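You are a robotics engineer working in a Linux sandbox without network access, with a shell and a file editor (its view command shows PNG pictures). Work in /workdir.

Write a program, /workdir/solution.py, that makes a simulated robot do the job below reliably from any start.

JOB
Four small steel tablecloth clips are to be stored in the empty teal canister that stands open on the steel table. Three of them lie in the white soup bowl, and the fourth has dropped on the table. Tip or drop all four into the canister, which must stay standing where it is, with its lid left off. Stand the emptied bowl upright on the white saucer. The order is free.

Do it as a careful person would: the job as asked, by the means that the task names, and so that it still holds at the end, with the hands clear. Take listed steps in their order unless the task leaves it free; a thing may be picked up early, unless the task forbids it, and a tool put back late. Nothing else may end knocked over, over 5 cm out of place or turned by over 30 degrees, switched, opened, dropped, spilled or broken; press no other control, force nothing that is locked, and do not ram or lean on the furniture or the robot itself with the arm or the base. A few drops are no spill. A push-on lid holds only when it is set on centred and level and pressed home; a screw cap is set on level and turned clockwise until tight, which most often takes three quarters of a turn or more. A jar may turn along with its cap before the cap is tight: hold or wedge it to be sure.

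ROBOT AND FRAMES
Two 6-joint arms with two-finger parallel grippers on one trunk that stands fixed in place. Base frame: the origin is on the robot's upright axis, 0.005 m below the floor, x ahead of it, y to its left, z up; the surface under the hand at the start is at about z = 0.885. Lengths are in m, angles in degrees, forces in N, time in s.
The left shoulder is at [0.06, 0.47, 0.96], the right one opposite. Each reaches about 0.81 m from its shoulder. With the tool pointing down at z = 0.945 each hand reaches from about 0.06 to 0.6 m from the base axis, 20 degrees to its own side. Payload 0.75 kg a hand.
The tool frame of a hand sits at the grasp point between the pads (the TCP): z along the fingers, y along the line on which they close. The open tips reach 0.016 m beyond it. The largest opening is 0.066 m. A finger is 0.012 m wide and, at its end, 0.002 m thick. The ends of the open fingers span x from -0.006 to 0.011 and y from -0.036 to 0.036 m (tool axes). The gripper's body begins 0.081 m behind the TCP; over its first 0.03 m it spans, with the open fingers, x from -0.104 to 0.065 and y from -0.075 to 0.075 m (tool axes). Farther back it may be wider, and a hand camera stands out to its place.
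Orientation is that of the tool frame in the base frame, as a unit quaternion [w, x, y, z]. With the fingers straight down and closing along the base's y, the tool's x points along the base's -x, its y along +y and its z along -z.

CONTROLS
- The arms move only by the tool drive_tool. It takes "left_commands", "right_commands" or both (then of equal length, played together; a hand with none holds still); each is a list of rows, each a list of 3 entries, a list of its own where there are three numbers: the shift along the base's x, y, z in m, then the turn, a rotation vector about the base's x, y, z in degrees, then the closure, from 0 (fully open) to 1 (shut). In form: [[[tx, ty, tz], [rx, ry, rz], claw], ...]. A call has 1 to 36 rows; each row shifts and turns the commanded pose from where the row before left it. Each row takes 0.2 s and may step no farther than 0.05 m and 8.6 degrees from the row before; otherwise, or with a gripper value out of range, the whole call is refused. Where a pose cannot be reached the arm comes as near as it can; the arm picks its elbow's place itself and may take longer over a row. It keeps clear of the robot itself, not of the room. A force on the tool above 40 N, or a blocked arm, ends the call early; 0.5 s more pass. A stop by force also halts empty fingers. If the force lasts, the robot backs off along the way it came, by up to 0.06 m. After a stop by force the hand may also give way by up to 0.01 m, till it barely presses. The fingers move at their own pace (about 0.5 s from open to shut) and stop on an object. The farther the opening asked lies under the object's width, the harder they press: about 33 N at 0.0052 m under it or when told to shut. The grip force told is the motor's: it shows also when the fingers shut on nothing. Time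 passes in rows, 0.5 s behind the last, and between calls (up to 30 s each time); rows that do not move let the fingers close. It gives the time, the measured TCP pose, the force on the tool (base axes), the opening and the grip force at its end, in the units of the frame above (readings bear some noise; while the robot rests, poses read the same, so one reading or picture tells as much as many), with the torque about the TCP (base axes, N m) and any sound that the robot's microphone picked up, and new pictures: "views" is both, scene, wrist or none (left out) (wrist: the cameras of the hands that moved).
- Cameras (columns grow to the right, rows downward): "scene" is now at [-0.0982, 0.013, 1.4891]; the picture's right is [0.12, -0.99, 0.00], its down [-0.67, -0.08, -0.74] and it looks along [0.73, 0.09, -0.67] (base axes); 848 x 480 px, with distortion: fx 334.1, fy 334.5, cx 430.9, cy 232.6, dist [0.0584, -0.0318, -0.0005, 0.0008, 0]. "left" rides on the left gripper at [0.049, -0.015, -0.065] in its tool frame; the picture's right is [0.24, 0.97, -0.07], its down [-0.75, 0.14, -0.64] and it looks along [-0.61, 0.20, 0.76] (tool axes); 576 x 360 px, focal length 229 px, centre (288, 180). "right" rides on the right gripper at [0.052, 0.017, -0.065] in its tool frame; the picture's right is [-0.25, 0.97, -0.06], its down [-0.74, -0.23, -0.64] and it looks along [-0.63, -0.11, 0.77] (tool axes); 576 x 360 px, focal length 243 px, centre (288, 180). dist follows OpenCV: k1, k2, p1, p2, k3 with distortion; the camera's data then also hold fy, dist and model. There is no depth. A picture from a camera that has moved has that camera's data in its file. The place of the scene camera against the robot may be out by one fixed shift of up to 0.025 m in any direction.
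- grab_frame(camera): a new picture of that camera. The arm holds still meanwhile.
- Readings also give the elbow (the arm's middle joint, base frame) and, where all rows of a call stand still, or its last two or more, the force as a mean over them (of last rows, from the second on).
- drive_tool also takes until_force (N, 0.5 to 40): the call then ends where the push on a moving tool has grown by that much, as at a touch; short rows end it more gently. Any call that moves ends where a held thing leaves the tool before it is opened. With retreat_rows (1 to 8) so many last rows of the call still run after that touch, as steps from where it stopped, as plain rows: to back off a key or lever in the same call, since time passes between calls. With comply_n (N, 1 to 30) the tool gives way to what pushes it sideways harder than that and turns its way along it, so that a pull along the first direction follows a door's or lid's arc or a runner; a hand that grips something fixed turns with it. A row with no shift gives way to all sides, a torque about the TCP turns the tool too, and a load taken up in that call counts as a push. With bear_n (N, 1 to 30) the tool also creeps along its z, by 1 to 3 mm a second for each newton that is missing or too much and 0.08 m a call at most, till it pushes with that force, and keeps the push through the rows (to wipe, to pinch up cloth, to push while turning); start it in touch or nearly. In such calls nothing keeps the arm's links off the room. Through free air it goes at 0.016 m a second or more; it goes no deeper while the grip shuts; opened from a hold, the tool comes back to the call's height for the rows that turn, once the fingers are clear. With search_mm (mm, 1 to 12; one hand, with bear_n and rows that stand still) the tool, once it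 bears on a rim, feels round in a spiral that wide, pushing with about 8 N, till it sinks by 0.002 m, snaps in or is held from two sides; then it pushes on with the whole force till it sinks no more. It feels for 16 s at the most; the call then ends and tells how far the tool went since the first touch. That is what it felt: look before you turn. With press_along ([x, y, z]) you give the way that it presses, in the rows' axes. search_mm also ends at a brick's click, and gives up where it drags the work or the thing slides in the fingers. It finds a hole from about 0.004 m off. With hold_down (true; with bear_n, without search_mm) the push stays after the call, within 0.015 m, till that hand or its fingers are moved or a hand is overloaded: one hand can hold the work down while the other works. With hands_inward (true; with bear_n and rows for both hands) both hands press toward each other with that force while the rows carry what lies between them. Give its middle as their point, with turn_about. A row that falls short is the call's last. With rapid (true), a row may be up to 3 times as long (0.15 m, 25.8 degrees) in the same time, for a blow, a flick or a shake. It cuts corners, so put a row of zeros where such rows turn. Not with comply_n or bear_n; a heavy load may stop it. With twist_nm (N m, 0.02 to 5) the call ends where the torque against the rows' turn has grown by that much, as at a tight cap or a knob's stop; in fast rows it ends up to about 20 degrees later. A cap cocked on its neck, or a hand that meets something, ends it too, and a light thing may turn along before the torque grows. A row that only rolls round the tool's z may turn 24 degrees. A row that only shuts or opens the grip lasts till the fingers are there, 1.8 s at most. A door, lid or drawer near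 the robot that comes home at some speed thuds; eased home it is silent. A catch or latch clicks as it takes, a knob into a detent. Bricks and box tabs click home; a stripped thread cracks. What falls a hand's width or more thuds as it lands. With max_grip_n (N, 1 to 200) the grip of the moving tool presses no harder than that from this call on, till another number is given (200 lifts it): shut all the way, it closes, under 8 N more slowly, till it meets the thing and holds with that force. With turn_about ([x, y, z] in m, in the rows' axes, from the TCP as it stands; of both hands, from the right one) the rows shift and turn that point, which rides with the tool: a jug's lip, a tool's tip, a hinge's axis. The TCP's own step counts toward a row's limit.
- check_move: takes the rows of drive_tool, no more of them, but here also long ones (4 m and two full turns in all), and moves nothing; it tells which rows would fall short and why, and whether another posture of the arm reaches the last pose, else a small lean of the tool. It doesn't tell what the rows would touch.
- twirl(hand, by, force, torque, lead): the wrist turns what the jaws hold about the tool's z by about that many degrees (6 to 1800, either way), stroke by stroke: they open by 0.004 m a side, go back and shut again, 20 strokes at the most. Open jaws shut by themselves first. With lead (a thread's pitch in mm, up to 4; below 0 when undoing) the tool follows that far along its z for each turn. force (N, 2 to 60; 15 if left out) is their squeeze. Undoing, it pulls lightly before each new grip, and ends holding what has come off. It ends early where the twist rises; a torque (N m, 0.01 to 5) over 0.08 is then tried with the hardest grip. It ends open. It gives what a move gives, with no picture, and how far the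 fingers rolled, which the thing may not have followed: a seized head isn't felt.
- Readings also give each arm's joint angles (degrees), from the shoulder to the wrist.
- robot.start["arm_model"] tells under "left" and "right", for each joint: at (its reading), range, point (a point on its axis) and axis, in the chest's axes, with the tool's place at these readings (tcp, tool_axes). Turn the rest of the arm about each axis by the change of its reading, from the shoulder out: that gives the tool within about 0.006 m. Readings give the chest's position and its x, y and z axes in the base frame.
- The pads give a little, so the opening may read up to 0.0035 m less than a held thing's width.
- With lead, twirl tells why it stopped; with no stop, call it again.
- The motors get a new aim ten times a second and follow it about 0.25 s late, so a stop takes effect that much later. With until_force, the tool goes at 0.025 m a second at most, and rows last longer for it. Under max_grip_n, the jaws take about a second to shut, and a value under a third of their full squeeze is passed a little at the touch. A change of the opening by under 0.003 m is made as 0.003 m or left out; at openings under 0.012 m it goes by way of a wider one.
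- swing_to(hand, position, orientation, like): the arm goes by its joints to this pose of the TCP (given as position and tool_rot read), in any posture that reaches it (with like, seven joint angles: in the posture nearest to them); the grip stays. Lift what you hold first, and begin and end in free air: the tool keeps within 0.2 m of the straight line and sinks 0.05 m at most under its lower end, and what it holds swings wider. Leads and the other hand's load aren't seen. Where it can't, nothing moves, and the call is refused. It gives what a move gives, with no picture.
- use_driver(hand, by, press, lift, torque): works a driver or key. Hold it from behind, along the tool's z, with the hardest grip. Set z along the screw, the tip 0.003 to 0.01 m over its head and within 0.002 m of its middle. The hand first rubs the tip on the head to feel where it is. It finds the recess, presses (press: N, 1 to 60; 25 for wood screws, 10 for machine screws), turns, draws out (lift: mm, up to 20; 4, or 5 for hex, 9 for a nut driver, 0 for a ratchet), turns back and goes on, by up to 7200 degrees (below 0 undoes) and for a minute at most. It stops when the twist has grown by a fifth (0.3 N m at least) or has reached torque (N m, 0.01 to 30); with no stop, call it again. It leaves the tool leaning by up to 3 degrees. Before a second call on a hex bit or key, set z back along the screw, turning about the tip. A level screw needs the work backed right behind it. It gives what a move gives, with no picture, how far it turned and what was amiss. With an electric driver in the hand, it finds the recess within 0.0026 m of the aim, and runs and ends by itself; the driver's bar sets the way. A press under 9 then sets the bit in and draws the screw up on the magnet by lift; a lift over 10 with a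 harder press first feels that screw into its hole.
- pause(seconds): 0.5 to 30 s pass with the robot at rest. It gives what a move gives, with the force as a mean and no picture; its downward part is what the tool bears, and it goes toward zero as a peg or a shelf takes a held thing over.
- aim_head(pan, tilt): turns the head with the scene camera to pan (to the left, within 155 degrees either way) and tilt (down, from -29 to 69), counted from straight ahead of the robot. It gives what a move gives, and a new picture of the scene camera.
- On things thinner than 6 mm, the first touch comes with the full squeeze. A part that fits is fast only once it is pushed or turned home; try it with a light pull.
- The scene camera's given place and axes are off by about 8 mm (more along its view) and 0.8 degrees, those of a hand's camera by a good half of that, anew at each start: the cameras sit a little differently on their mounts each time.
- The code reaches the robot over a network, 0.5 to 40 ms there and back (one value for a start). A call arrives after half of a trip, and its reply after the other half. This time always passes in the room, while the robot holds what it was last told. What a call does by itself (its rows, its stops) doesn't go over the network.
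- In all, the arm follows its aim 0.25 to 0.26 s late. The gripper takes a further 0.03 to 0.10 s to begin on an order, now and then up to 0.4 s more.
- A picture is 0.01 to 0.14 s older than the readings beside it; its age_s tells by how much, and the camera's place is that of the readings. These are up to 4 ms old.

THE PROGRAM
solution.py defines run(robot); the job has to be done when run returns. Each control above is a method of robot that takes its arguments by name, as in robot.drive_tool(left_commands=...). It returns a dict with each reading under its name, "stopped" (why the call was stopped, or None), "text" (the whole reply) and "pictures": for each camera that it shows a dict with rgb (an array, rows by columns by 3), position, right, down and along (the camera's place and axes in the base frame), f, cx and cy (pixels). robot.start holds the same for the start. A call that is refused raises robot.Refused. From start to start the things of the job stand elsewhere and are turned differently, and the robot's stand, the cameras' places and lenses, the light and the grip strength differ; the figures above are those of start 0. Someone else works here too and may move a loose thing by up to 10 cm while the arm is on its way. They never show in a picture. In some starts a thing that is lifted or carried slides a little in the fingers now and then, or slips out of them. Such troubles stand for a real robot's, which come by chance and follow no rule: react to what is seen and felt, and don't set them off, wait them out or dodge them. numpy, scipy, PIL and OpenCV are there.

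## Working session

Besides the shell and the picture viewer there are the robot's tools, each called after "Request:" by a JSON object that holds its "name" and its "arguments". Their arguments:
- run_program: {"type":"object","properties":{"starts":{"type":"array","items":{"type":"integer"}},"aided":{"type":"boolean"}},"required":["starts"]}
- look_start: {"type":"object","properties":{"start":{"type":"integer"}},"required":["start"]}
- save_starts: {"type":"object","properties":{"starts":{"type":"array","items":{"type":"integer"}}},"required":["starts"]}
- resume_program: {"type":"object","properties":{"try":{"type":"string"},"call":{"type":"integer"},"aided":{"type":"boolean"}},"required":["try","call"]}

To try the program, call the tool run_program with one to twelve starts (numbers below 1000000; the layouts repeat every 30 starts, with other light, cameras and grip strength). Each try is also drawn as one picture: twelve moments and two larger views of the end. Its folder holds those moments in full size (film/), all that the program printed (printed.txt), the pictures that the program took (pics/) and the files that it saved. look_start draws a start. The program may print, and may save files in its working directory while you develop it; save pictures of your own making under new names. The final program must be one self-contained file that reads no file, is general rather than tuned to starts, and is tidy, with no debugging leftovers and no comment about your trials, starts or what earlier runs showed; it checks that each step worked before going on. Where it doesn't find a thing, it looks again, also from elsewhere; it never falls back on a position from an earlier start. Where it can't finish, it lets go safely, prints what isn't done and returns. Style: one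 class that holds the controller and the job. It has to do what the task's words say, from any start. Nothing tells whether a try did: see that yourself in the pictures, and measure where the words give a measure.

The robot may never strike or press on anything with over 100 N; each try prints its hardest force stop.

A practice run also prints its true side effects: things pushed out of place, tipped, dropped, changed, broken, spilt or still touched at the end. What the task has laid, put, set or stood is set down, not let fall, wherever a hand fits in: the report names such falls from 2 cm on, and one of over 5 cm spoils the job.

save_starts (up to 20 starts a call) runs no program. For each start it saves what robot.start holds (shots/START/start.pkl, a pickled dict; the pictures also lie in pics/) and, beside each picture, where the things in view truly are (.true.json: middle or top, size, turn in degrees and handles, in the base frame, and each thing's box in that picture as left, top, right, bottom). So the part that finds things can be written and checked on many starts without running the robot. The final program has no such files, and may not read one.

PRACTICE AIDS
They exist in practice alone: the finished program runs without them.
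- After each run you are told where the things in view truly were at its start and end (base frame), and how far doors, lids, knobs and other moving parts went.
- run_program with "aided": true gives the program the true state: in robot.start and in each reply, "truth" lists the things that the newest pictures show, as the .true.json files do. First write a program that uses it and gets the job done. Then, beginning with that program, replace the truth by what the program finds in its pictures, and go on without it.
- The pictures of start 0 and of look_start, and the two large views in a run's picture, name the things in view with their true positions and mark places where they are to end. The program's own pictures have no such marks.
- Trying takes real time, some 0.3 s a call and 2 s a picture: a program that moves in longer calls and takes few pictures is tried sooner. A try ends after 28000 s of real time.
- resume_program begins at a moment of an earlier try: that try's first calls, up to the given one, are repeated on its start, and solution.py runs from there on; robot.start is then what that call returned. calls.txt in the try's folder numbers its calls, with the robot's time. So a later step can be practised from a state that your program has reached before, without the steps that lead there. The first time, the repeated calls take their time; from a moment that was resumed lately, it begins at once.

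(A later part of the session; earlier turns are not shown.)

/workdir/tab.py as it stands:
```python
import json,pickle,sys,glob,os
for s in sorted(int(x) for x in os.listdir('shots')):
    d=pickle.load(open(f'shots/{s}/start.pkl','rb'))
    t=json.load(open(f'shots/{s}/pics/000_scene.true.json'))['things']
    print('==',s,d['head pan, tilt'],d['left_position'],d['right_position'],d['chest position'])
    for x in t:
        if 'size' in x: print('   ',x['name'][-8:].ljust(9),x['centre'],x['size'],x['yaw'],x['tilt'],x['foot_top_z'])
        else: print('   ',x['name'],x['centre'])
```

```bash
cd /workdir && cat src/c_vision.py && cat off.py t3.py mont.py
```

```text
    # ---------------------------------------------------------------- pictures

    def view(self, name, reading):
        """A picture with its features and the arms' readings at that moment."""
        picture = reading["pictures"][name]
        red, green, blue = cv2.split(cv2.GaussianBlur(np.float32(picture["rgb"]) / 255, (0, 0), 0.6))
        features = {"dark": -np.sqrt(red), "teal": green + blue - 2 * red,
                    "white": np.minimum(np.minimum(red, green), blue),
                    "shade": np.log((red + green + blue) / 3 + 0.08)}
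        return SimpleNamespace(name=name, picture=picture, features=features,
                               joints={hand: self.read_joints(hand, self.reading) for hand in SHOULDER},
                               gaps={hand: self.gap(hand) for hand in SHOULDER})

    def look(self, *names):
        return [self.view(name, self.robot.grab_frame(camera=name)) for name in names]

    def camera(self, view, errors=None):
        """Where the camera of a view truly was."""
        error = (errors or self.errors)[view.name]
        position = np.asarray(view.picture["position"], float)
        axes = np.column_stack([view.picture[key] for key in ("right", "down", "along")])
        if view.name == "scene":
            position, axes = position + error[:3], twist(error[3:]) @ axes
        else:
            joints = view.joints[view.name]
            (read_tcp, tcp), (read_axes, tool) = forward(view.name, [joints, joints + error[:6]])
            position = tcp + tool @ ((position - read_tcp) @ read_axes + error[6:9])
            axes = tool @ twist(error[9:]) @ read_axes.T @ axes
        return SimpleNamespace(position=position, axes=axes, lens=view.picture)

    @staticmethod
    def blot(mask, camera, points):
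        """Mark the convex outline of these points in a mask."""
        pixels = np.clip(project(camera, points), -9000, 9000)
        cv2.fillConvexPoly(mask, cv2.convexHull(np.rint(pixels).astype(np.int32)), 1)

    def finger_mask(self, hand, gap):
        """What its own fingers hide from a hand's camera."""
        mount = self.mounts[hand]
        mask = np.zeros(mount.lens["rgb"].shape[:2], np.uint8)
        slack = 0.003 if hand in self.hands else 0.006
        wedge = np.vstack([grid([-slack, 0.008 + slack], [-slack, 0.002 + slack], [0.015 + slack]),
                           grid([-0.015 - slack, 0.028 + slack], [-slack, 0.024 + slack], [-0.035, -0.06])])
        for side in (1, -1):
            self.blot(mask, mount, (wedge + [0, gap / 2, 0]) * [1, side, 1] - self.errors[hand][6:9])
        return mask

    def pose(self, name, view):
        """Foot and axes of a round thing at the moment of a view."""
        if name == "bowl" and self.held:
            hand = self.held.hand
            tcp, axes = forward(hand, view.joints[hand] + self.errors[hand][:6])
            return tcp + axes @ self.held.foot, axes @ self.held.axes
        return self.places[name], np.eye(3)

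    def hidden(self, view, things):
        """Mask of the arms and of these round things."""
        camera = self.camera(view)
        if view.name == "scene":
            mask = np.zeros(view.picture["rgb"].shape[:2], np.uint8)
        else:
            mask = self.finger_mask(view.name, view.gaps[view.name])
        ball = np.vstack([ring(1, 0, 8), ring(0.7, 0.7, 8), ring(0.7, -0.7, 8), UP, -UP])
        for hand in set(SHOULDER) - {view.name}:
            middles, radii = self.balls(hand, view.joints[hand] + self.errors[hand][:6], view.gaps[hand])
            for middle, radius in zip(middles, radii):
                if (middle - camera.position) @ camera.axes[:, 2] > 2 * radius:
                    self.blot(mask, camera, middle + (radius + 0.003) * ball)
        for name in things:
            foot, axes = self.pose(name, view)
            skin = np.vstack([ring(radius + 0.003, height) for radius, height in PROFILE[name]])
            if (foot - camera.position) @ camera.axes[:, 2] > 0:
                self.blot(mask, camera, foot + skin @ axes.T)
        return mask > 0

    def uncovered(self, view, name):
        """The features that show a round thing, NaN where something else may be in the way."""
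        others = {"canister": ["bowl"] if self.held else [], "bowl": [] if self.held else ["canister"],
                  "saucer": ["canister", "bowl"]}[name]
        mask = self.hidden(view, [other for other in others if other in self.places])
        return {arc[2]: np.where(mask, np.float32("nan"), view.features[arc[2]]) for arc in OUTLINE[name]}

    # ---------------------------------------------------------------- round things

    @staticmethod
    def outline(name, camera, feet, axes, count):
        """For many poses, arc by arc: own points, their pixels, outward normals and weights."""
        eye = apply(np.swapaxes(axes, -1, -2), camera.position - feet)
        share = (np.arange(count) + 0.5) * 2 / count - 1
        for radius, height, feature, sign, part in OUTLINE[name]:
            toward = heading(eye)[:, None]
            flare = np.tan(np.radians(BOWL_FLARE)) * (eye[:, 2] - height) if name == "bowl" else 0
            half = np.degrees(np.arccos(np.clip((radius + flare) / span(eye), 0, 1)))[:, None]
            if part == "near":
                angle, weight, rise = toward + half * share, half / 90, 1
            elif part == "far":
                angle, weight, rise = toward + 180 + (180 - half) * share, 2 - half / 90, 1
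            else:
                angle, weight, rise = toward + half * np.sign(share), half / 90, np.abs(share)
            cos, sin = np.cos(np.radians(angle)), np.sin(np.radians(angle))
            out = np.stack([cos, sin, 0 * cos], -1)
            along = UP if part == "sides" else np.stack([-sin, cos, 0 * cos], -1)
            own = radius * out + np.multiply.outer(height * rise, UP)
            pixels, ahead, outside = (project(camera, feet[:, None] + points @ np.swapaxes(axes, -1, -2))
                                      for points in (own, own + 1e-4 * along, own + 1e-4 * out))
            normal = (ahead - pixels)[..., ::-1] * [1, -1]
            normal /= np.linalg.norm(normal, axis=-1, keepdims=True) + 1e-12
            normal *= np.sign(np.sum(normal * (outside - pixels), -1, keepdims=True))
            yield feature, sign, own, pixels, normal, np.broadcast_to(weight, angle.shape)

    def contrast(self, name, camera, features, feet, axes, blur):
        """For many poses, how well the outline stands out, give or take blur metres."""
        depth = np.maximum((feet - camera.position) @ camera.axes[:, 2], 0.05)
        step = np.maximum(1.5, blur * camera.lens["f"] / depth)[:, None, None]
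        total = 0
        for feature, sign, _, pixels, normal, weight in self.outline(name, camera, feet, axes, 12):
            image = features[feature]
            rise = sign * (sample(image, pixels - step * normal) - sample(image, pixels + step * normal))
            total = total + np.mean(weight * np.nan_to_num(np.clip(rise / 0.18, -0.2, 1) - 0.3), 1)
        return total / len(OUTLINE[name])

    def edges(self, name, camera, features, foot, axes, reach):
        """Edges within reach pixels of an outline, as rows (own point, pixel, normal, weight),
        and how many points of the outline are in view."""
        rows, in_view = [], 0
        steps = np.arange(-reach - 1.5, reach + 1.6, 0.5)
        for feature, sign, *arrays in self.outline(name, camera, foot[None], axes[None], 26):
            own, pixels, normal, weight = (array[0] for array in arrays)
            profile = sign * sample(features[feature], pixels[:, None] + steps[:, None] * normal[:, None])
            seen = np.isfinite(profile[:, np.abs(steps) < 2]).all(1) & (weight > 0.25)
            drop, offsets = np.nan_to_num(profile[:, :-4] - profile[:, 4:]), steps[2:-2]
            best = (drop * (1 - 0.3 * (offsets / reach) ** 2))[:, 1:-1].argmax(1) + 1
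            before, peak, after = (drop[np.arange(len(best)), best + k] for k in (-1, 0, 1))
            fine = np.clip(0.25 * (before - after) / np.minimum(before - 2 * peak + after, -1e-6), -0.5, 0.5)
            found = pixels + normal * (offsets[best] + fine)[:, None]
            rows.append(np.c_[own, found, normal, np.minimum(1, peak / 0.12)][seen & (peak > 0.035)])
            in_view += seen.sum()
        return np.vstack(rows), in_view

    @staticmethod
    def misfit(camera, edges, foot, axes):
        """Weighted pixels between found edges and the outline at a pose."""
        pixels = project(camera, foot + edges[:, :3] @ axes.T)
        return np.sum((pixels - edges[:, 3:5]) * edges[:, 5:7], 1) * edges[:, 7]

    def fit(self, name, views, pose_of, trials, spread, blur):
        """Take the best of the trial values for pose_of and refine it on the edges. Gives the
        values, the outline points that the pictures bear out, and the points in view."""
        looks = [(self.camera(view), self.uncovered(view, name)) for view in views]
        score = sum(self.contrast(name, *look, *pose_of(trials), blur) for look in looks)
        values = trials[np.argmax(score - 0.01 * np.sum((trials / spread) ** 2, 1))]
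        for reach in (2 * blur, blur, 0.003):
            foot, axes = pose_of(values)
            found = []
            for camera, features in looks:
                per_mm = camera.lens["f"] / max((foot - camera.position) @ camera.axes[:, 2], 0.05) / 1000
                edges, in_view = self.edges(name, camera, features, foot, axes, max(2, 1000 * reach * per_mm))
                found.append((camera, edges, in_view, max(1, 1.5 * per_mm)))

            def residuals(values):
                pose = pose_of(values)
                return np.concatenate([self.misfit(camera, edges, *pose) / scale
                                       for camera, edges, _, scale in found] + [values / spread])

            values = least_squares(residuals, values, loss="cauchy", x_scale=spread, max_nfev=15).x
        weights = np.concatenate([edges[:, 7] for _, edges, _, _ in found])
        agreeing = np.sum(np.abs(residuals(values)[:len(weights)]) < weights)
        return values, agreeing, sum(in_view for _, _, in_view, _ in found)

    def find(self, name, views, about, within, loose=False):
        """Search for a round thing that stands near a point. A loose fit also lets it lean
        and rise, for a camera that is not yet calibrated."""
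        spread = np.array([1, 1, 0.02, 3, 3] if loose else [1, 1, 0.001, 0.2, 0.2])
        steps = np.arange(-within, within + 1e-6, 0.006)

        def pose_of(values):
            return about + values[..., :3], turn(0, values[..., 3]) @ turn(1, values[..., 4])

        trials = grid(steps, steps, [0], [0], [0])
        values, agreeing, in_view = self.fit(name, views, pose_of, trials, spread, 0.007 if loose else 0.004)
        foot, axes = pose_of(values)
        return SimpleNamespace(foot=foot, axes=axes, in_view=in_view, support=agreeing / max(in_view, 22))

    # ---------------------------------------------------------------- calibration

    def find_things(self, view):
        """Find the round things anywhere before the robot in a view of the head's camera."""
        self.places = {}
        about, within = np.array([0.55, 0.0, self.table]), 0.51
        for name in PROFILE:
            found = self.find(name, [view], about, within, loose=True)
            if found.support < 0.5:
                return False
            eye = self.camera(view).position
            rim = found.foot + HEIGHT[name] * found.axes[:, 2]
            rim += (rim - eye) * (self.table + HEIGHT[name] - rim[2]) / (rim - eye)[2]
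            self.places[name] = rim - HEIGHT[name] * UP
        return True

    def adjust(self, sightings):
        """Fit the errors of joints and cameras, the places and the table to all edges at once."""
        arm = [1.0, 1.0, 1.2, 3, 3, 3, 0.006, 0.004, 0.007, 0.35, 0.35, 0.35]
        spread = np.r_[arm, arm, [0.018] * 3, [0.6] * 3, [1.0] * 6, 0.015]

        def unpack(values):
            errors = {"left": values[:12], "right": values[12:24], "scene": values[24:30]}
            feet = np.c_[values[30:36].reshape(3, 2), np.full(3, NOMINAL_TABLE + values[36])]
            return errors, dict(zip(PROFILE, feet))

        def residuals(values):
            errors, places = unpack(values)
            parts = []
            for view, seen in sightings:
                camera = self.camera(view, errors)
                parts += [self.misfit(camera, edges, places[name], np.eye(3)) for name, edges in seen.items()]
            pixels = np.concatenate(parts)
            return np.r_[pixels / (1 + pixels ** 2) ** 0.3, 1.5 * values / spread]

        values = np.concatenate([self.errors[key] for key in ("left", "right", "scene")]
                                + [self.places[name][:2] for name in PROFILE] + [[self.table - NOMINAL_TABLE]])
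        values = least_squares(residuals, values, x_scale="jac", max_nfev=25, ftol=1e-4).x
        self.errors, self.places = unpack(values)
        self.table = NOMINAL_TABLE + values[36]

    def calibrate(self, views):
        """Work from the canister, which is hard to mistake, to all outlines. Tells for each
        camera what share of the outlines in its views then agrees."""
        sightings = [(view, {}) for view in views]
        for names, within in ((["canister"], 0.09), (["bowl", "saucer"], 0.036)):
            for view, seen in sightings:
                for name in PROFILE if view.name == "scene" else names:
                    found = self.find(name, [view], self.places[name], within, loose=True)
                    if found.support > 0.55 and found.in_view > 30:
                        seen[name], _ = self.edges(name, self.camera(view), self.uncovered(view, name),
                                                   found.foot, found.axes, 2)
            self.adjust(sightings)
        for reach in (4, 2):
            counts = {view.name: np.zeros(2) for view in views}
            for view, seen in sightings:
                camera = self.camera(view)
                for name, foot in self.places.items():
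                    edges, in_view = self.edges(name, camera, self.uncovered(view, name), foot, np.eye(3), reach)
                    seen[name] = edges
                    close = np.abs(self.misfit(camera, edges, foot, np.eye(3))) < 1.2 * edges[:, 7]
                    counts[view.name] += close.sum(), in_view
            self.adjust(sightings)
        return {name: agreeing / max(in_view, 100) for name, (agreeing, in_view) in counts.items()}

import glob,time
from dev import *
np.set_printoptions(linewidth=200,suppress=True)
exec(''.join(open(f).read() for f in sorted(glob.glob('/workdir/src/[a-y]_*.py'))))
def job_of(start): return ClipJob(SimpleNamespace(start=start))
def view_of(j,o,n): j.reading=o; return j.view(n,o)
def truth_places(t): return {x['name'].split()[-1]:np.r_[x['centre'][:2],x['foot_top_z'][0]] for x in t if 'size' in x}
from off import *
for s in range(30):
    d,t=load(s);j=job_of(d);v=j.view('scene',d);T=truth_places(t);t0=time.time()
    sup=[];f0=j.find
    def f(*a,**k): r=f0(*a,**k);sup.append((round(r.support,2),int(r.in_view)));return r
    j.find=f
    ok=j.find_things(v);print(s,ok,[((j.places[n]-T[n])[:2]*1000).round().tolist() for n in j.places],[(float(a),b) for a,b in sup],round(time.time()-t0,1))
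import sys,cv2,numpy as np
def mont(ims,cols,out,labels=None):
    h=max(i.shape[0] for i in ims);w=max(i.shape[1] for i in ims)
    rows=(len(ims)+cols-1)//cols
    M=np.zeros((rows*h,cols*w,3),np.uint8)
    for k,i in enumerate(ims):
        i=i.copy()
        if i.ndim==2: i=cv2.cvtColor(i,cv2.COLOR_GRAY2BGR)
        if labels: cv2.putText(i,str(labels[k]),(4,16),0,.5,(0,255,255),1)
        M[k//cols*h:k//cols*h+i.shape[0],k%cols*w:k%cols*w+i.shape[1]]=i
    cv2.imwrite(out,M)
if __name__=='__main__':
    out=sys.argv[1];cols=int(sys.argv[2]);sc=float(sys.argv[3])
    ims=[cv2.resize(cv2.imread(f),None,fx=sc,fy=sc,interpolation=cv2.INTER_AREA if sc<1 else cv2.INTER_CUBIC) for f in sys.argv[4:]]
    mont(ims,cols,out,[f[-34:] for f in sys.argv[4:]])
```

```bash
cd /workdir && cat exp1.py && cat plan0.py
```

```text
import pickle
def tool(yaw,lean,roll=0): return rot(2,yaw)@rot(1,180-lean)@rot(2,roll)
def grasp(al,flip,fl=12):
    f=np.radians(fl);a=np.radians(al)
    n=np.array([np.cos(f),0,-np.sin(f)]);w=np.array([-np.sin(f),0,-np.cos(f)]);t=np.array([0,1.,0])
    z=np.cos(a)*w+np.sin(a)*t;y=flip*n
    return np.array([.056,0,-.012]),np.stack([np.cross(y,z),y,z],1)
def marg(q,sl):
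    return np.minimum.reduce([np.min(np.minimum(q-LOW,HIGH-q),-1),q[...,4]-15,sl*1000])
class X:
    def __init__(s,robot):
        s.r=robot;s.last=robot.start;s.log=[robot.start]
        s.cmd={h:(np.array(s.last[h+'_position']),quatR(s.last[h+'_tool_rot'])) for h in('left','right')}
        s.claw={'left':0,'right':0}
    def path(s,h,poses,claw=None,views='none',step=.03,turn=7,tag='',**k):
        if claw is not None: s.claw[h]=claw
        rows=[];q0=ik(h,*s.cmd[h])[0]
        for p,R in poses:
            p=np.array(p,float);p0,R0=s.cmd[h]
            rv=Rotation.from_matrix(R@R0.T).as_rotvec(degrees=True)
            n=int(max(1,np.ceil(np.linalg.norm(p-p0)/step),np.ceil(np.linalg.norm(rv)/turn)))
            rows+=[[list((p-p0)/n),list(rv/n),s.claw[h]]]*n;s.cmd[h]=(p,R)
        rows+=[[[0,0,0],[0,0,0],s.claw[h]]]*2
        for i in range(0,len(rows),36):
            o=s.r.drive_tool(**{h+'_commands':rows[i:i+36]},views=views if i+36>=len(rows) else 'none',**k)
            if o['stopped']: break
        return s.note(h,o,q0,tag)
    def note(s,h,o,q0,tag):
        p,R=s.cmd[h];q=ik(h,p,R)[0]
        o['qcmd']=q;o['q0']=q0;o['h']=h;o['tag']=tag
        s.last=o;s.log.append(o)
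        if tag!='cal': print(len(s.log)-1,tag,h,o['t'],'err',np.round((np.array(o[h+'_position'])-p)*1000,1),np.round(joints(o,h)-q,1),'F',o.get(h+'_mean force'),'gap',o[h+'_finger_gap'],o[h+'_grasp_force'],o['stopped'],[l for l in o['text'].split('\n') if not l.startswith(('t:','left_','right_','chest','head','left j','right j'))])
        if o['stopped']: s.cmd[h]=(np.array(o[h+'_position']),R)
        for t in o.get('truth',[]):
            if o['pictures'] and tag!='cal' and ('bowl' in t['name'] or 'clip' in t['name']): print('      ',t['name'][-4:],t['centre'],t['yaw'],t['tilt'],end='')
        if o['pictures'] and tag!='cal':print()
        return o
    def move(s,h,p,R,**k): return s.path(h,[(p,R)],**k)
    def jmove(s,h,p,R,**k):
        q0=ik(h,*s.cmd[h])[0];q1=ik(h,np.array(p),R)[0]
        n=int(np.abs(q1-q0).max()/6)+1
        return s.path(h,[fk(h,q0+(q1-q0)*i/n) for i in range(1,n+1)],step=.045,turn=8,**k)
    def swing(s,h,p,R):
        q0=ik(h,*s.cmd[h])[0];q=ik(h,np.array(p),R)[0]*([-1,1,1,-1,1,-1] if h=='left' else 1)
        o=s.r.swing_to(hand=h,position=list(p),orientation=list(np.roll(Rotation.from_matrix(R).as_quat(),1)),like=list(np.insert(q,2,0)))
        s.cmd[h]=(np.array(p),R);return s.note(h,o,q0,'swing')
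def run(robot):
    x=X(robot)
    try: job(x,robot)
    finally: pickle.dump(x.log,open('log.pkl','wb'))
def job(x,robot):
    rng=np.random.default_rng(0)
    T={t['name']:t for t in robot.start['truth']};z=T['canister']['foot_top_z'][0]
    B=np.r_[T['soup bowl']['centre'][:2],z+.058];C=np.r_[T['canister']['centre'][:2],z+.135];S=np.r_[T['saucer']['centre'][:2],z+.064]
    cl=[t for t in robot.start['truth'] if 'clip' in t['name'] and np.hypot(*(t['centre']-B)[:2])>.1][0]
    park={h:(SHOULDER[h]+[.24,0,.22],tool(0,0)) for h in SHOULDER}
    for h in('left','right'):
        x.swing(h,*park[h]);n=0
        while n<12:
            R=tool(rng.uniform(-180,180),rng.uniform(0,45),rng.uniform(-180,180))
            tg=C if h=='left' else C*.6+B*.4
            p=tg-R@[-.6,0,.8]*rng.uniform(.12,.25)
            q,sl=ik(h,p,R);q0=ik(h,*x.cmd[h])[0]
            if marg(q,sl)<15 or p[2]<z+.2 or fk(h,np.linspace(q0,q,20))[0][:,2].min()<z+.19: continue
            x.jmove(h,p,R,views='wrist',tag='cal');n+=1
        x.jmove(h,*park[h])
    h='left';c=np.array(cl['centre']);c=c+rot(2,cl['yaw'])@[-.005,-.006,0]
    cand=[(marg(*ik(h,c,R))-l*.2,R) for l in(0,15,30) for f in(0,180) for R in [Rotation.from_rotvec(np.cross([0,0,-1],(c-SHOULDER[h])/np.linalg.norm(c-SHOULDER[h]))*l,degrees=True).as_matrix()@tool(cl['yaw']-16+f,0)]]
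    R=max(cand,key=lambda a:a[0])[1];c[2]=z+.018
    x.jmove(h,c+[0,0,.17],R)
    x.move(h,c+[0,0,.03],R,views='wrist')
    x.move(h,c+[0,0,-.02],R,step=.004,until_force=4)
    x.move(h,x.cmd[h][0],R,claw=1,views='wrist',tag='shut')
    x.move(h,c+[0,0,.04],R,views='wrist',tag='lift')
    x.move(h,c+[0,0,.2],R)
    R=tool(np.degrees(np.arctan2(*(C-SHOULDER[h])[1::-1])),55)
    x.jmove(h,C+[0,0,.07],R,views='both')
    x.move(h,C+[0,0,.03],R)
    x.move(h,C+[0,0,.03],R,claw=.3,views='both',tag='drop')
    x.move(h,C+[0,0,.1],R)
    x.jmove(h,*park[h])
    h='right';gp,gR=grasp(35,1)
    if gR[2,0]>0: gp,gR=grasp(35,-1)
    RB=rot(2,210);p=B+RB@(gp+[.006,0,0]);R=RB@gR
    x.jmove(h,p+[0,0,.18],R,claw=.55)
    x.move(h,p-R[:,2]*.05,R,views='both')
    e=np.array(x.last[h+'_position'])-x.cmd[h][0]
    x.move(h,p-e,R,step=.006,views='both',tag='at')
    x.move(h,p-e-RB@[.004,0,0],R,claw=1,views='both',tag='shut')
    x.move(h,p+[0,0,.04],R,step=.008,views='both',tag='lift')
    x.move(h,p+[0,0,.16],R,step=.02)
    def pour(th):
        RB=rot(2,145)@rot(1,th)@rot(2,-170)
        lip=C+rot(2,145)@np.array([-.025,0,np.interp(th,[0,30,60,80],[.085,.06,.035,.025])])
        return lip+RB@(gp-rot(2,170)@[.06,0,0]),RB@gR
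    x.jmove(h,*pour(0),views='both',tag='over')
    a=0
    for b in(45,70,85,100,115,135):
        x.path(h,[pour(t) for t in np.arange(a+2.5,b+1,2.5)],views='both',tag='pour%d'%b);a=b
    x.path(h,[pour(t) for t in np.arange(130,-1,-5)])
    RB=rot(2,255);p=S+RB@gp;R=RB@gR
    x.jmove(h,p+[0,0,.15],R)
    x.move(h,p+[0,0,.035],R,views='both',tag='above')
    x.move(h,p+[0,0,-.02],R,step=.003,until_force=4,views='both',tag='down')
    x.move(h,x.cmd[h][0],R,claw=.5,views='both',tag='open')
    x.move(h,p-R[:,2]*.07,R,step=.01,views='both')
    x.jmove(h,*park[h],views='both')
from kin import *
from dev import load
import pickle,itertools
log=pickle.load(open('runs/003_start0/log.pkl','rb'))
for o in log[:14:4]:
    for h in('left','right'):
        p,R=fk(h,joints(o,h));print(np.round((p-o[h+'_position'])*1000,1),np.round(ik(h,np.array(o[h+'_position']),quatR(o[h+'_tool_rot']))[0]-joints(o,h),1))
def grasp(al,flip,fl=12):
    f=np.radians(fl);a=np.radians(al)
    n=np.array([np.cos(f),0,-np.sin(f)]);w=np.array([-np.sin(f),0,-np.cos(f)]);t=np.array([0,1.,0])
    z=np.cos(a)*w+np.sin(a)*t;y=flip*n
    return np.array([.056,0,-.012]),np.stack([np.cross(y,z),y,z],1)
def marg(q,sl):
    return np.minimum.reduce([np.min(np.minimum(q-LOW,HIGH-q),-1),q[...,4]-15,sl*1000])
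az=np.arange(0,360,10.)
for s in range(30):
    d,t=load(s);T={x['name']:x for x in t};z=T['canister']['foot_top_z'][0]
    B=np.r_[T['soup bowl']['centre'][:2],z+.058];C=np.r_[T['canister']['centre'][:2],z+.135];S=np.r_[T['saucer']['centre'][:2],z+.066]
    out=[]
    for h in SHOULDER:
      for al in(-60,-50,-40,-30,-15,0,15,30,40,50,60):
        for flip in(1,-1):
            gp,gR=grasp(al,flip)
            def at(P):
                RB=rot(2,az);return np.minimum(marg(*ik(h,P+RB@gp,RB@gR)),marg(*ik(h,P+[0,0,.05]+RB@gp,RB@gR)))
            mb,ms=at(B),at(S)
            for lam in(90,120,150,180,210,240,270):
                th=np.arange(0,136,7.5)
                RB=rot(2,az)[:,None]@rot(1,th)[None]@rot(2,-lam)
                lip=C+rot(2,az)[:,None]@np.array([-.025,0,.02])
                p=lip+RB@(gp-rot(2,lam)@[.06,0,0]);q,sl=ik(h,p,RB@gR)
                m=marg(q,sl).min(1);m[np.abs(np.diff(q,axis=1)).max((1,2))>30]=-99
                wz=(p-HAND*(RB@gR)[...,2])[...,2].min(1);m[wz<z+.1]=-99
                out.append((round(min(mb.max(),ms.max(),m.max())),h,al,'camdown' if gR[2,0]<0 else 'camup',lam,int(az[mb.argmax()]),int(az[m.argmax()]),int(az[ms.argmax()]),round(m.max())))
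    out.sort(key=lambda o:(-min(o[0],25),abs(o[2]),-o[-1]))
    print(s,[[round(float(np.hypot(*(P-SHOULDER[h])[:2])),2) for P in(B,C,S)] for h in SHOULDER],out[0],[o for o in out if o[3]!=out[0][3]][0])
```

View /workdir/start0/pics/000_scene.png

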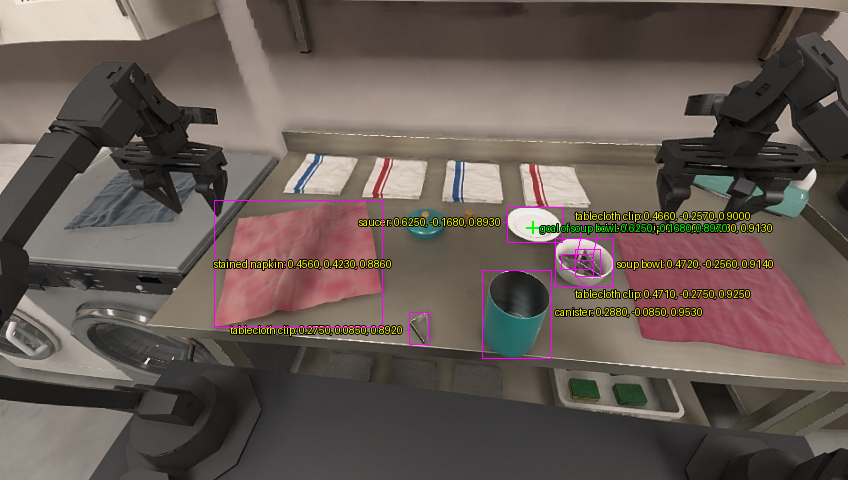

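```bash
cd /workdir && ls v runs/004_start8 runs/004_start8/pics | head -120; cat dev.py; cat kin.py; cat shots/0/pics/000_scene.true.json | head -c 2500
```

```text
runs/004_start8:
calls.txt
film
film.png
log.pkl
pics
printed.txt
solution.py

runs/004_start8/pics:
000_left.json
000_left.png
000_right.json
000_right.png
000_scene.json
000_scene.png
002_left.json
002_left.png
003_left.json
003_left.png
005_left.json
005_left.png
006_left.json
006_left.png
008_left.json
008_left.png
009_left.json
009_left.png
011_left.json
011_left.png
013_left.json
013_left.png
014_left.json
014_left.png
016_left.json
016_left.png
017_left.json
017_left.png
019_left.json
019_left.png
023_right.json
023_right.png
025_right.json
025_right.png
026_right.json
026_right.png
028_right.json
028_right.png
029_right.json
029_right.png
031_right.json
031_right.png
032_right.json
032_right.png
034_right.json
034_right.png
035_right.json
035_right.png
037_right.json
037_right.png
038_right.json
038_right.png
040_right.json
040_right.png
044_left.json
044_left.png
047_left.json
047_left.png
048_left.json
048_left.png
051_left.json
051_left.png
051_scene.json
051_scene.png
053_left.json
053_left.png
053_scene.json
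053_scene.png
058_right.json
058_right.png
058_scene.json
058_scene.png
059_right.json
059_right.png
059_scene.json
059_scene.png
060_right.json
060_right.png
060_scene.json
060_scene.png
061_right.json
061_right.png
061_scene.json
061_scene.png
063_right.json
063_right.png
063_scene.json
063_scene.png
064_right.json
064_right.png
064_scene.json
064_scene.png
065_right.json
065_right.png
065_scene.json
065_scene.png
066_right.json
066_right.png
066_scene.json
066_scene.png
067_right.json
067_right.png
067_scene.json
067_scene.png
068_right.json
068_right.png
068_scene.json
068_scene.png
069_right.json
069_right.png
import json,pickle,numpy as np,cv2
from mont import mont
def load(s):
    d=pickle.load(open(f'shots/{s}/start.pkl','rb'))
    t=json.load(open(f'shots/{s}/pics/000_scene.true.json'))['things']
    return d,t
def proj(c,P):
    P=np.asarray(P,float)-c['position']
    z=P@np.array(c['along']);x=P@np.array(c['right'])/z;y=P@np.array(c['down'])/z
    if 'dist' in c:
        k1,k2,p1,p2,k3=c['dist'];r=x*x+y*y;g=1+k1*r+k2*r*r+k3*r**3
        x,y=x*g+2*p1*x*y+p2*(r+2*x*x),y*g+p1*(r+2*y*y)+2*p2*x*y
    return np.stack([c['cx']+c['f']*x,c['cy']+c.get('fy',c['f'])*y],-1)
def circ(x,y,z,r,n=60):
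    a=np.linspace(0,2*np.pi,n,endpoint=False)
    return np.stack([x+r*np.cos(a),y+r*np.sin(a),np.full(n,z)],1)
def overlay(c,t,k=1):
    im=cv2.resize(c['rgb'][...,::-1].copy(),None,fx=k,fy=k,interpolation=cv2.INTER_CUBIC)
    for x in t:
        if x['name'] in('canister','soup bowl','saucer'):
            zs=x['foot_top_z'] if x['name']=='canister' else x['foot_top_z'][1:]
            for z in zs:
                for p in proj(c,circ(*x['centre'][:2],z,x['size'][1]/2)):
                    if abs(p).max()<3000: cv2.circle(im,(int((p[0]+.5)*k),int((p[1]+.5)*k)),1,(0,0,255),-1)
        elif 'clip' in x['name']:
            p=proj(c,x['centre'])
            if abs(p).max()<3000: cv2.circle(im,(int((p[0]+.5)*k),int((p[1]+.5)*k)),2,(0,255,0),-1)
    return im
import numpy as np
from scipy.spatial.transform import Rotation
SHOULDER={'left':np.array([.06,.47,.96]),'right':np.array([.06,-.47,.96])}
UPPER=np.array([.05955,0,.3]);FORE=.3;HAND=.1997
LOW=np.array([-175,-104,2,-175,-105,-175.]);HIGH=np.array([175,70,178,175,126,175.])
def rot(axis,deg):
    a=np.radians(np.asarray(deg,float));c,s=np.cos(a),np.sin(a)
    R=np.zeros(a.shape+(3,3));i,j=(axis+1)%3,(axis+2)%3
    R[...,axis,axis]=1;R[...,i,i]=c;R[...,j,j]=c;R[...,i,j]=-s;R[...,j,i]=s
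    return R
def quatR(q): return Rotation.from_quat([q[1],q[2],q[3],q[0]]).as_matrix()
def joints(o,h):
    q=np.delete(np.array(o[h+'_joint angles']),2)
    return q*([-1,1,1,-1,1,-1] if h=='left' else 1)
def fk(h,q):
    q=np.asarray(q,float)
    R=rot(2,q[...,0])@rot(1,q[...,1]);e=SHOULDER[h]+R@UPPER
    R=R@rot(1,q[...,2]);w=e+FORE*R[...,2]
    R=R@rot(2,q[...,3])@rot(1,q[...,4])@rot(2,q[...,5])
    return w+HAND*R[...,2],R
def ik(h,p,R):
    w=p-HAND*R[...,2]-SHOULDER[h]
    q1=np.degrees(np.arctan2(w[...,1],w[...,0]));r=np.hypot(w[...,0],w[...,1]);d=np.hypot(r,w[...,2])
    L=np.linalg.norm(UPPER);b=np.degrees(np.arctan2(UPPER[0],UPPER[2]))
    line=np.degrees(np.arctan2(r,w[...,2]))
    up=line-np.degrees(np.arccos(np.clip((L*L+d*d-FORE**2)/(2*L*d),-1,1)))
    fo=line+np.degrees(np.arccos(np.clip((FORE**2+d*d-L*L)/(2*FORE*d),-1,1)))
    M=np.swapaxes(rot(2,q1)@rot(1,fo),-1,-2)@R
    q6=np.degrees(np.arccos(np.clip(M[...,2,2],-1,1)))
    q5=np.degrees(np.arctan2(M[...,1,2],M[...,0,2]));q7=np.degrees(np.arctan2(M[...,2,1],-M[...,2,0]))
    return np.stack([q1,up-b,fo-up+b,q5,q6,q7],-1),L+FORE-d
{"time_s": 0.0, "things": [{"name": "tablecloth clip", "centre": [0.471, -0.275, 0.925], "size": [0.054, 0.043, 0.014], "yaw": -112.0, "tilt": 23, "foot_top_z": [0.905, 0.945], "box": [575, 249, 600, 276]}, {"name": "canister", "centre": [0.288, -0.085, 0.953], "size": [0.106, 0.106, 0.135], "yaw": -3.0, "tilt": 0, "foot_top_z": [0.885, 1.02], "box": [482, 270, 551, 358]}, {"name": "tablecloth clip", "centre": [0.494, -0.253, 0.913], "size": [0.054, 0.043, 0.014], "yaw": -57.0, "tilt": 4, "foot_top_z": [0.904, 0.922], "box": [561, 254, 593, 269]}, {"name": "tablecloth clip", "centre": [0.466, -0.257, 0.9], "size": [0.054, 0.043, 0.014], "yaw": 11.0, "tilt": 0, "foot_top_z":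 [0.893, 0.907], "box": [575, 260, 593, 276]}, {"name": "tablecloth clip", "centre": [0.275, 0.085, 0.892], "size": [0.054, 0.043, 0.014], "yaw": -139.0, "tilt": 0, "foot_top_z": [0.885, 0.899], "box": [409, 312, 428, 344]}, {"name": "soup bowl", "centre": [0.472, -0.256, 0.914], "size": [0.124, 0.118, 0.058], "yaw": -88.0, "tilt": 0, "foot_top_z": [0.885, 0.943], "box": [555, 238, 613, 287]}, {"name": "saucer", "centre": [0.625, -0.168, 0.893], "size": [0.144, 0.144, 0.016], "yaw": -88.0, "tilt": 0, "foot_top_z": [0.885, 0.901], "box": [507, 207, 562, 242]}, {"name": "stained napkin", "centre": [0.456, 0.423, 0.886], "corners": [[0.686, 0.326, 0.886], [0.557, 0.654, 0.887], [0.228, 0.519, 0.886], [0.355, 0.197, 0.886]], "top_z": 0.898, "own_corners": [[0.228, 0.519, 0.886], [0.355, 0.197, 0.886], [0.686, 0.326, 0.886], [0.557, 0.654, 0.887]], "lies_open": 0.99, "box": [214, 200, 382, 327]}]}
```

View /workdir/runs/004_start8/film.png

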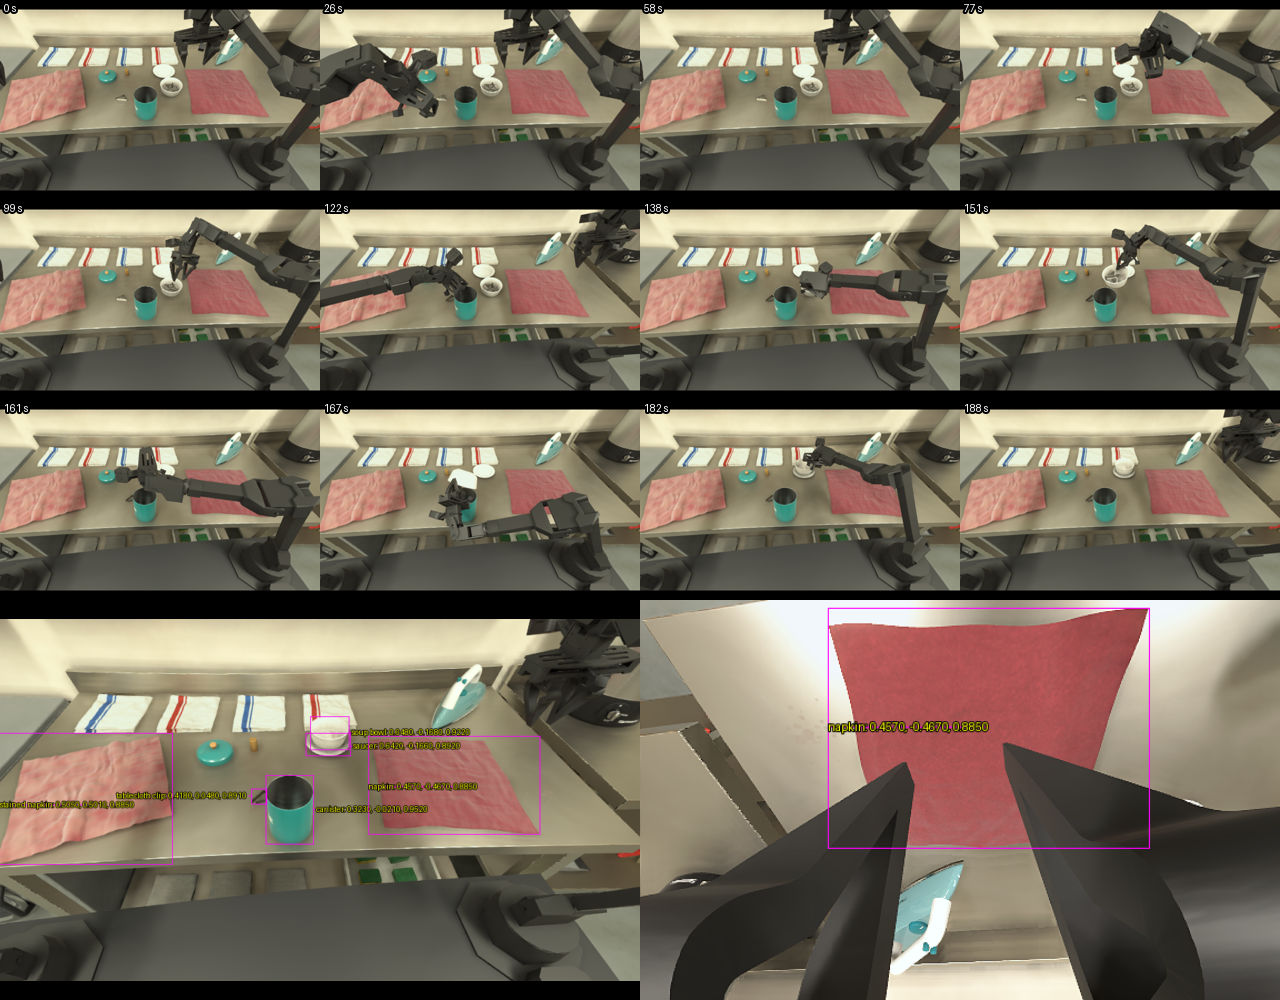

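```bash
cd /workdir && cut -c1-260 runs/004_start8/printed.txt | head -70; python3 tab.py 2>/dev/null | head -40
```

```text
1 swing left 0.8 err [-1.1  0.4 -3.5] [ 0.1 -0.3  0.8 -0.  -0.3  0.3] F None gap 0.0659 0.1 None []
14  left 58.3 err [ 4.5 -0.8 -8.6] [-0.2  1.3  0.5  0.1 -0.1 -0.3] F [1.99, -0.85, -7.13] gap 0.0659 0.1 None []
15 swing right 60.0 err [ 4.1  0.5 -5.1] [ 0.   1.2 -0.1  0.2  0.1  0. ] F None gap 0.0659 0.0 None []
28  right 105.5 err [ 7.   1.8 -5.6] [ 0.2  1.4 -0.2  0.3 -0.4 -0.1] F [10.85, 1.1, 9.22] gap 0.0659 0.0 None []
29  left 109.6 err [-1.5  1.  -8. ] [-0.1  0.   1.3  0.2 -0.3 -0.4] F [-15.15, 14.74, -8.36] gap 0.0659 0.1 None []
30  left 111.5 err [-3.3 -0.3 -2.1] [-0.3 -0.   0.5  0.3 -0.  -0.4] F [1.29, -1.79, 5.62] gap 0.0659 0.1 None []
       clip [0.462, -0.196, 0.92] -122.0 23       clip [0.49, -0.174, 0.912] -60.0 0       clip [0.46, -0.177, 0.899] 48.0 0       clip [0.426, 0.105, 0.891] 110.0 0       bowl [0.466, -0.177, 0.913] -93.0 0
31  left 113.8 err [-3.5  1.7 23.6] [-0.1 -1.8 -2.   0.1  4.8 -0.2] F None gap 0.0659 0.1 stopped in row 9 (left hand): the force on the tool changed by as much as was asked; the commanded pose now lies on the row's line, as far along as the tool got ["stopped
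32 shut left 115.7 err [0.3 0.8 1.7] [ 0.   0.6 -1.6  0.3  2.3 -0.1] F [-9.63, 9.44, -2.14] gap 0.0 16.3 stopped in row 3 (left hand): the held thing left the tool; the commanded pose is now the measured one ['stopped in row 3 (left hand): the held thing left 
       clip [0.462, -0.196, 0.92] -122.0 23       clip [0.49, -0.174, 0.912] -60.0 0       clip [0.46, -0.177, 0.899] 48.0 0       clip [0.418, 0.048, 0.891] 138.0 0       bowl [0.466, -0.177, 0.913] -93.0 0
33 lift left 117.0 err [ -1.2   0.6 -12.2] [-0.1  2.  -1.4  0.3  2.1 -0.1] F [-2.91, 2.44, -6.51] gap 0.0 15.7 None []
       clip [0.462, -0.196, 0.92] -122.0 23       clip [0.49, -0.174, 0.912] -60.0 0       clip [0.46, -0.177, 0.899] 48.0 0       clip [0.418, 0.048, 0.891] 138.0 0       bowl [0.466, -0.177, 0.913] -93.0 0
34  left 119.1 err [ 3.1 -2.3  6. ] [-0.   3.2 -6.7  0.3  4.4 -0. ] F [-17.64, 16.8, -12.74] gap 0.0 15.9 None []
35  left 122.5 err [  5.6  -5.7 -13.2] [ 0.2  2.7 -2.8 -0.   2.8  0.3] F [9.76, -17.22, 3.52] gap 0.0 16.0 None []
       clip [0.462, -0.196, 0.92] -122.0 23       clip [0.49, -0.174, 0.912] -60.0 0       clip [0.46, -0.177, 0.899] 48.0 0       clip [0.418, 0.048, 0.891] 138.0 0       bowl [0.466, -0.177, 0.913] -93.0 0
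36  left 123.8 err [ 3.9 -4.4  3.9] [ 0.1  1.1 -3.   0.4  3.1 -0.2] F [4.7, -6.01, 4.77] gap 0.0 15.9 None []
37 drop left 125.5 err [ 4.4 -4.3  4.1] [ 0.1  1.1 -3.   0.8  3.  -0.3] F [0.88, -0.53, 0.1] gap 0.046 0.2 None []
       clip [0.462, -0.196, 0.92] -122.0 23       clip [0.49, -0.174, 0.912] -60.0 0       clip [0.46, -0.177, 0.899] 48.0 0       clip [0.418, 0.048, 0.891] 138.0 0       bowl [0.466, -0.177, 0.913] -93.0 0
38  left 127.1 err [  4.2  -5.2 -18.1] [ 0.1  2.7 -1.9  0.3  2.4 -0.3] F [0.45, -1.56, -8.07] gap 0.046 0.1 None []
39  left 131.0 err [ 9.7 -3.4  3.1] [-0.9  2.8 -3.2  0.2  1.6 -0.8] F [10.6, -0.62, 8.1] gap 0.046 0.1 None []
40  right 135.7 err [ 5.6  0.8 -7.8] [-0.7  1.2 -0.5  0.7 -0.4 -1. ] F [-8.28, -10.94, -5.41] gap 0.03 0.0 None []
41  right 137.6 err [ 6.9 -0.3 -4.1] [-0.9  0.9 -0.8  0.4 -0.7 -1.1] F [1.96, 1.88, 5.38] gap 0.03 0.1 None []
       clip [0.462, -0.196, 0.92] -122.0 23       clip [0.49, -0.174, 0.912] -60.0 0       clip [0.46, -0.177, 0.899] 48.0 0       clip [0.418, 0.048, 0.891] 138.0 0       bowl [0.466, -0.177, 0.913] -93.0 0
42 at right 140.1 err [ 4.4  2.7 -3.8] [-0.4  0.9 -0.9  0.3 -0.5 -1. ] F [1.25, 3.33, 5.57] gap 0.03 0.0 None []
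       clip [0.462, -0.196, 0.92] -122.0 23       clip [0.49, -0.174, 0.912] -60.0 0       clip [0.418, 0.048, 0.891] 138.0 0       bowl [0.466, -0.177, 0.913] -93.0 0
43 shut right 141.2 err [ 4.4  0.7 -2.8] [-0.5  0.6 -0.5 -0.1 -0.7 -0.1] F [-10.73, -11.93, 3.99] gap 0.0059 22.9 None []
       clip [0.461, -0.211, 0.915] -144.0 20       clip [0.488, -0.177, 0.903] -50.0 30       clip [0.418, 0.048, 0.891] 138.0 0       bowl [0.462, -0.179, 0.913] -90.0 0
44 lift right 143.2 err [  1.9   0.2 -25.1] [-0.3  3.   0.4  0.3 -1.1 -0.9] F [-2.97, -2.44, -10.5] gap 0.0051 23.3 None []
       clip [0.461, -0.213, 0.924] -142.0 13       clip [0.485, -0.18, 0.906] -49.0 38       clip [0.418, 0.048, 0.891] 138.0 0       bowl [0.459, -0.182, 0.919] -87.0 9
45  right 145.3 err [  7.4   5.5 -30.4] [-0.5  3.7  0.2  0.8 -0.9 -0.9] F [1.77, 0.62, -11.31] gap 0.0051 23.3 None []
46 over right 151.0 err [  5.2   0.2 -16.3] [-0.2  2.4 -1.4 -0.6  1.5 -0.4] F [-17.51, -10.89, -11.4] gap 0.0047 23.1 None []
       clip [0.436, -0.06, 1.046] -18.0 19       clip [0.394, -0.06, 1.032] 77.0 37       clip [0.417, -0.086, 1.032] 179.0 7       clip [0.418, 0.048, 0.891] 138.0 0       bowl [0.411, -0.079, 1.045] 37.0 7
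47 pour45 right 155.5 err [ 10.3   7.1 -34.2] [-0.7  4.2 -0.9  1.1  0.4 -1. ] F [15.65, 19.54, 5.04] gap 0.0047 22.7 None []
       clip [0.444, -0.056, 1.057] -12.0 43       clip [0.419, -0.069, 1.024] 60.0 81       clip [0.434, -0.088, 1.047] -166.0 51       clip [0.418, 0.048, 0.891] 138.0 0       bowl [0.423, -0.078, 1.051] 44.0 51
48 pour70 right 158.4 err [  9.1   7.4 -22.3] [-1.   2.9 -1.1  1.4 -0.5 -1. ] F [5.37, 8.1, 0.38] gap 0.0047 22.8 None []
       clip [0.365, -0.024, 1.026] 30.0 64       clip [0.409, -0.06, 1.046] 50.0 114       clip [0.413, -0.062, 1.067] -124.0 105       clip [0.418, 0.048, 0.891] 138.0 0       bowl [0.41, -0.066, 1.076] 51.0 76
49 pour85 right 160.6 err [  7.1   4.1 -11.8] [-0.9  1.7 -1.3  1.8 -0.6 -0.9] F [1.62, 0.43, 1.51] gap 0.0047 23.4 None ['heard: thud, thud']
       clip [0.418, 0.048, 0.891] 138.0 0       bowl [0.395, -0.059, 1.095] 56.0 90
50 pour100 right 162.7 err [  7.    4.  -12.5] [-0.8  1.6 -1.   1.3 -0.7 -0.5] F [1.22, -1.25, 0.81] gap 0.0047 23.1 None []
       clip [0.418, 0.048, 0.891] 138.0 0       bowl [0.38, -0.048, 1.104] 62.0 105
51 pour115 right 164.8 err [  8.9   3.  -11.2] [-0.9  1.5 -1.3  1.3 -0.7 -0.2] F [1.68, 1.75, 2.34] gap 0.0047 22.8 None []
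       bowl [0.365, -0.037, 1.109] 66.0 120
52 pour135 right 167.3 err [  9.2   2.3 -11.9] [-0.8  1.2 -0.7  1.  -1.   0.5] F [1.76, 2.65, 2.15] gap 0.0047 22.9 None []
       bowl [0.344, -0.021, 1.106] 72.0 140
53  right 173.7 err [  6.9   3.5 -10.3] [ 0.1  2.2 -2.  -0.7  0.7 -0.1] F [-1.11, 0.27, 0.45] gap 0.0047 23.0 None []
54  right 177.4 err [  7.1   5.2 -16.9] [-0.1  4.  -4.5  1.1  2.2 -1.6] F [-19.43, -10.28, -10.4] gap 0.0047 23.0 None []
55 above right 179.1 err [  8.5   2.9 -21.2] [-0.4  3.8 -3.3  1.4  1.  -1.2] F [19.45, 10.92, 4.09] gap 0.0051 22.7 None []
       clip [0.418, 0.048, 0.891] 138.0 0       bowl [0.648, -0.167, 0.925] -45.0 4
56 down right 180.8 err [ 7.1  2.1 30.5] [-0.4  0.1 -6.7  4.   6.4 -3.9] F None gap 0.0055 22.7 stopped in row 6 (right hand): the force on the tool changed by as much as was asked; the commanded pose now lies on the row's line, as far along as the tool got ["
       clip [0.418, 0.048, 0.891] 138.0 0       bowl [0.648, -0.167, 0.924] -46.0 2
57 open right 182.1 err [0. 0. 0.] [-0.3  0.3 -1.   1.6  1.  -0.8] F [-5.23, -2.87, -1.72] gap 0.0335 0.0 None []
       clip [0.418, 0.048, 0.891] 138.0 0       bowl [0.648, -0.168, 0.922] -46.0 0
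58  right 184.5 err [ 4.1  1.7 -8.7] [-0.4  2.  -2.3  1.9  1.5 -1.3] F [18.41, 9.86, 0.26] gap 0.0335 0.0 None []
       clip [0.418, 0.048, 0.891] 138.0 0       bowl [0.648, -0.168, 0.922] -46.0 0
59  right 187.6 err [ 6.4  1.4 11.6] [-0.3  2.6 -4.8  0.8  3.   1. ] F [10.8, 1.22, 9.36] gap 0.0335 0.0 None []
       clip [0.418, 0.048, 0.891] 138.0 0       bowl [0.648, -0.168, 0.922] -46.0 0
== 0 [6.8, 42.3] [0.3004, 0.4704, 1.1573] [0.3008, -0.2911, 1.2071] [-0.0001, 0.0, 0.96]
    oth clip  [0.471, -0.275, 0.925] [0.054, 0.043, 0.014] -112.0 23 [0.905, 0.945]
    canister  [0.288, -0.085, 0.953] [0.106, 0.106, 0.135] -3.0 0 [0.885, 1.02]
    oth clip  [0.494, -0.253, 0.913] [0.054, 0.043, 0.014] -57.0 4 [0.904, 0.922]
    oth clip  [0.466, -0.257, 0.9] [0.054, 0.043, 0.014] 11.0 0 [0.893, 0.907]
    oth clip  [0.275, 0.085, 0.892] [0.054, 0.043, 0.014] -139.0 0 [0.885, 0.899]
    oup bowl  [0.472, -0.256, 0.914] [0.124, 0.118, 0.058] -88.0 0 [0.885, 0.943]
    saucer    [0.625, -0.168, 0.893] [0.144, 0.144, 0.016] -88.0 0 [0.885, 0.901]
    stained napkin [0.456, 0.423, 0.886]
== 1 [-6.0, 48.9] [0.2999, 0.4698, 1.1573] [0.2903, -0.336, 1.2097] [0.0, 0.0, 0.96]
    oth clip  [0.53, -0.363, 0.913] [0.052, 0.042, 0.014] -143.0 40 [0.888, 0.939]
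    canister  [0.464, -0.14, 0.955] [0.106, 0.106, 0.135] 54.0 0 [0.887, 1.022]
    oth clip  [0.552, -0.334, 0.908] [0.052, 0.042, 0.014] -58.0 31 [0.884, 0.931]
    oth clip  [0.517, -0.323, 0.902] [0.052, 0.042, 0.014] 76.0 0 [0.895, 0.909]
    oth clip  [0.536, 0.082, 0.894] [0.052, 0.042, 0.014] 95.0 0 [0.887, 0.901]
    oup bowl  [0.526, -0.334, 0.916] [0.124, 0.118, 0.058] -92.0 0 [0.887, 0.945]
    saucer    [0.684, -0.236, 0.895] [0.144, 0.144, 0.016] -8.0 0 [0.887, 0.903]
    stained napkin [0.549, 0.345, 0.888]
== 2 [4.2, 46.9] [0.3001, 0.4697, 1.1573] [0.2638, -0.2373, 1.2042] [-0.0001, -0.0, 0.9601]
    oth clip  [0.575, -0.256, 0.919] [0.05, 0.04, 0.013] -114.0 59 [0.891, 0.946]
    canister  [0.409, -0.148, 0.95] [0.106, 0.106, 0.135] 108.0 0 [0.882, 1.017]
    oth clip  [0.554, -0.259, 0.91] [0.05, 0.04, 0.013] -59.0 30 [0.89, 0.929]
    oth clip  [0.563, -0.279, 0.897] [0.05, 0.04, 0.013] -156.0 0 [0.89, 0.904]
    oth clip  [0.339, 0.108, 0.889] [0.05, 0.04, 0.013] 108.0 0 [0.882, 0.896]
    oup bowl  [0.561, -0.267, 0.911] [0.124, 0.118, 0.058] -83.0 0 [0.882, 0.94]
    saucer    [0.667, -0.144, 0.89] [0.144, 0.144, 0.016] -83.0 0 [0.882, 0.898]
    stained napkin [0.488, 0.408, 0.884]
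== 3 [11.3, 51.9] [0.3005, 0.4706, 1.1576] [0.2768, -0.2223, 1.2045] [-0.0, -0.0, 0.9598]
    oth clip  [0.5, -0.273, 0.911] [0.053, 0.043, 0.014] -98.0 0 [0.904, 0.918]
    canister  [0.423, -0.073, 0.95] [0.106, 0.106, 0.135] -146.0 0 [0.883, 1.018]
    oth clip  [0.493, -0.234, 0.917] [0.053, 0.043, 0.014] -133.0 90 [0.891, 0.944]
    oth clip  [0.491, -0.26, 0.898] [0.053, 0.043, 0.014] 21.0 0 [0.891, 0.904]
    oth clip  [0.345, 0.109, 0.89] [0.053, 0.043, 0.014] -49.0 0 [0.883, 0.896]
    oup bowl  [0.497, -0.259, 0.911] [0.124, 0.118, 0.058] -86.0 0 [0.883, 0.94]
    saucer    [0.647, -0.161, 0.891] [0.144, 0.144, 0.016] -172.0 0 [0.883, 0.899]
    stained napkin [0.457, 0.419, 0.884]
== 4 [16.7, 50.2] [0.3003, 0.47, 1.1578] [0.3002, -0.4697, 1.1574] [0.0002, 0.0, 0.9601]
    oth clip  [0.459, -0.136, 0.905] [0.052, 0.041, 0.013] -145.0 40 [0.879, 0.93]
    canister  [0.33, 0.112, 0.948] [0.106, 0.106, 0.135] 162.0 0 [0.88, 1.015]
    oth clip  [0.478, -0.106, 0.897] [0.052, 0.041, 0.013] -63.0 49 [0.869, 0.926]
```

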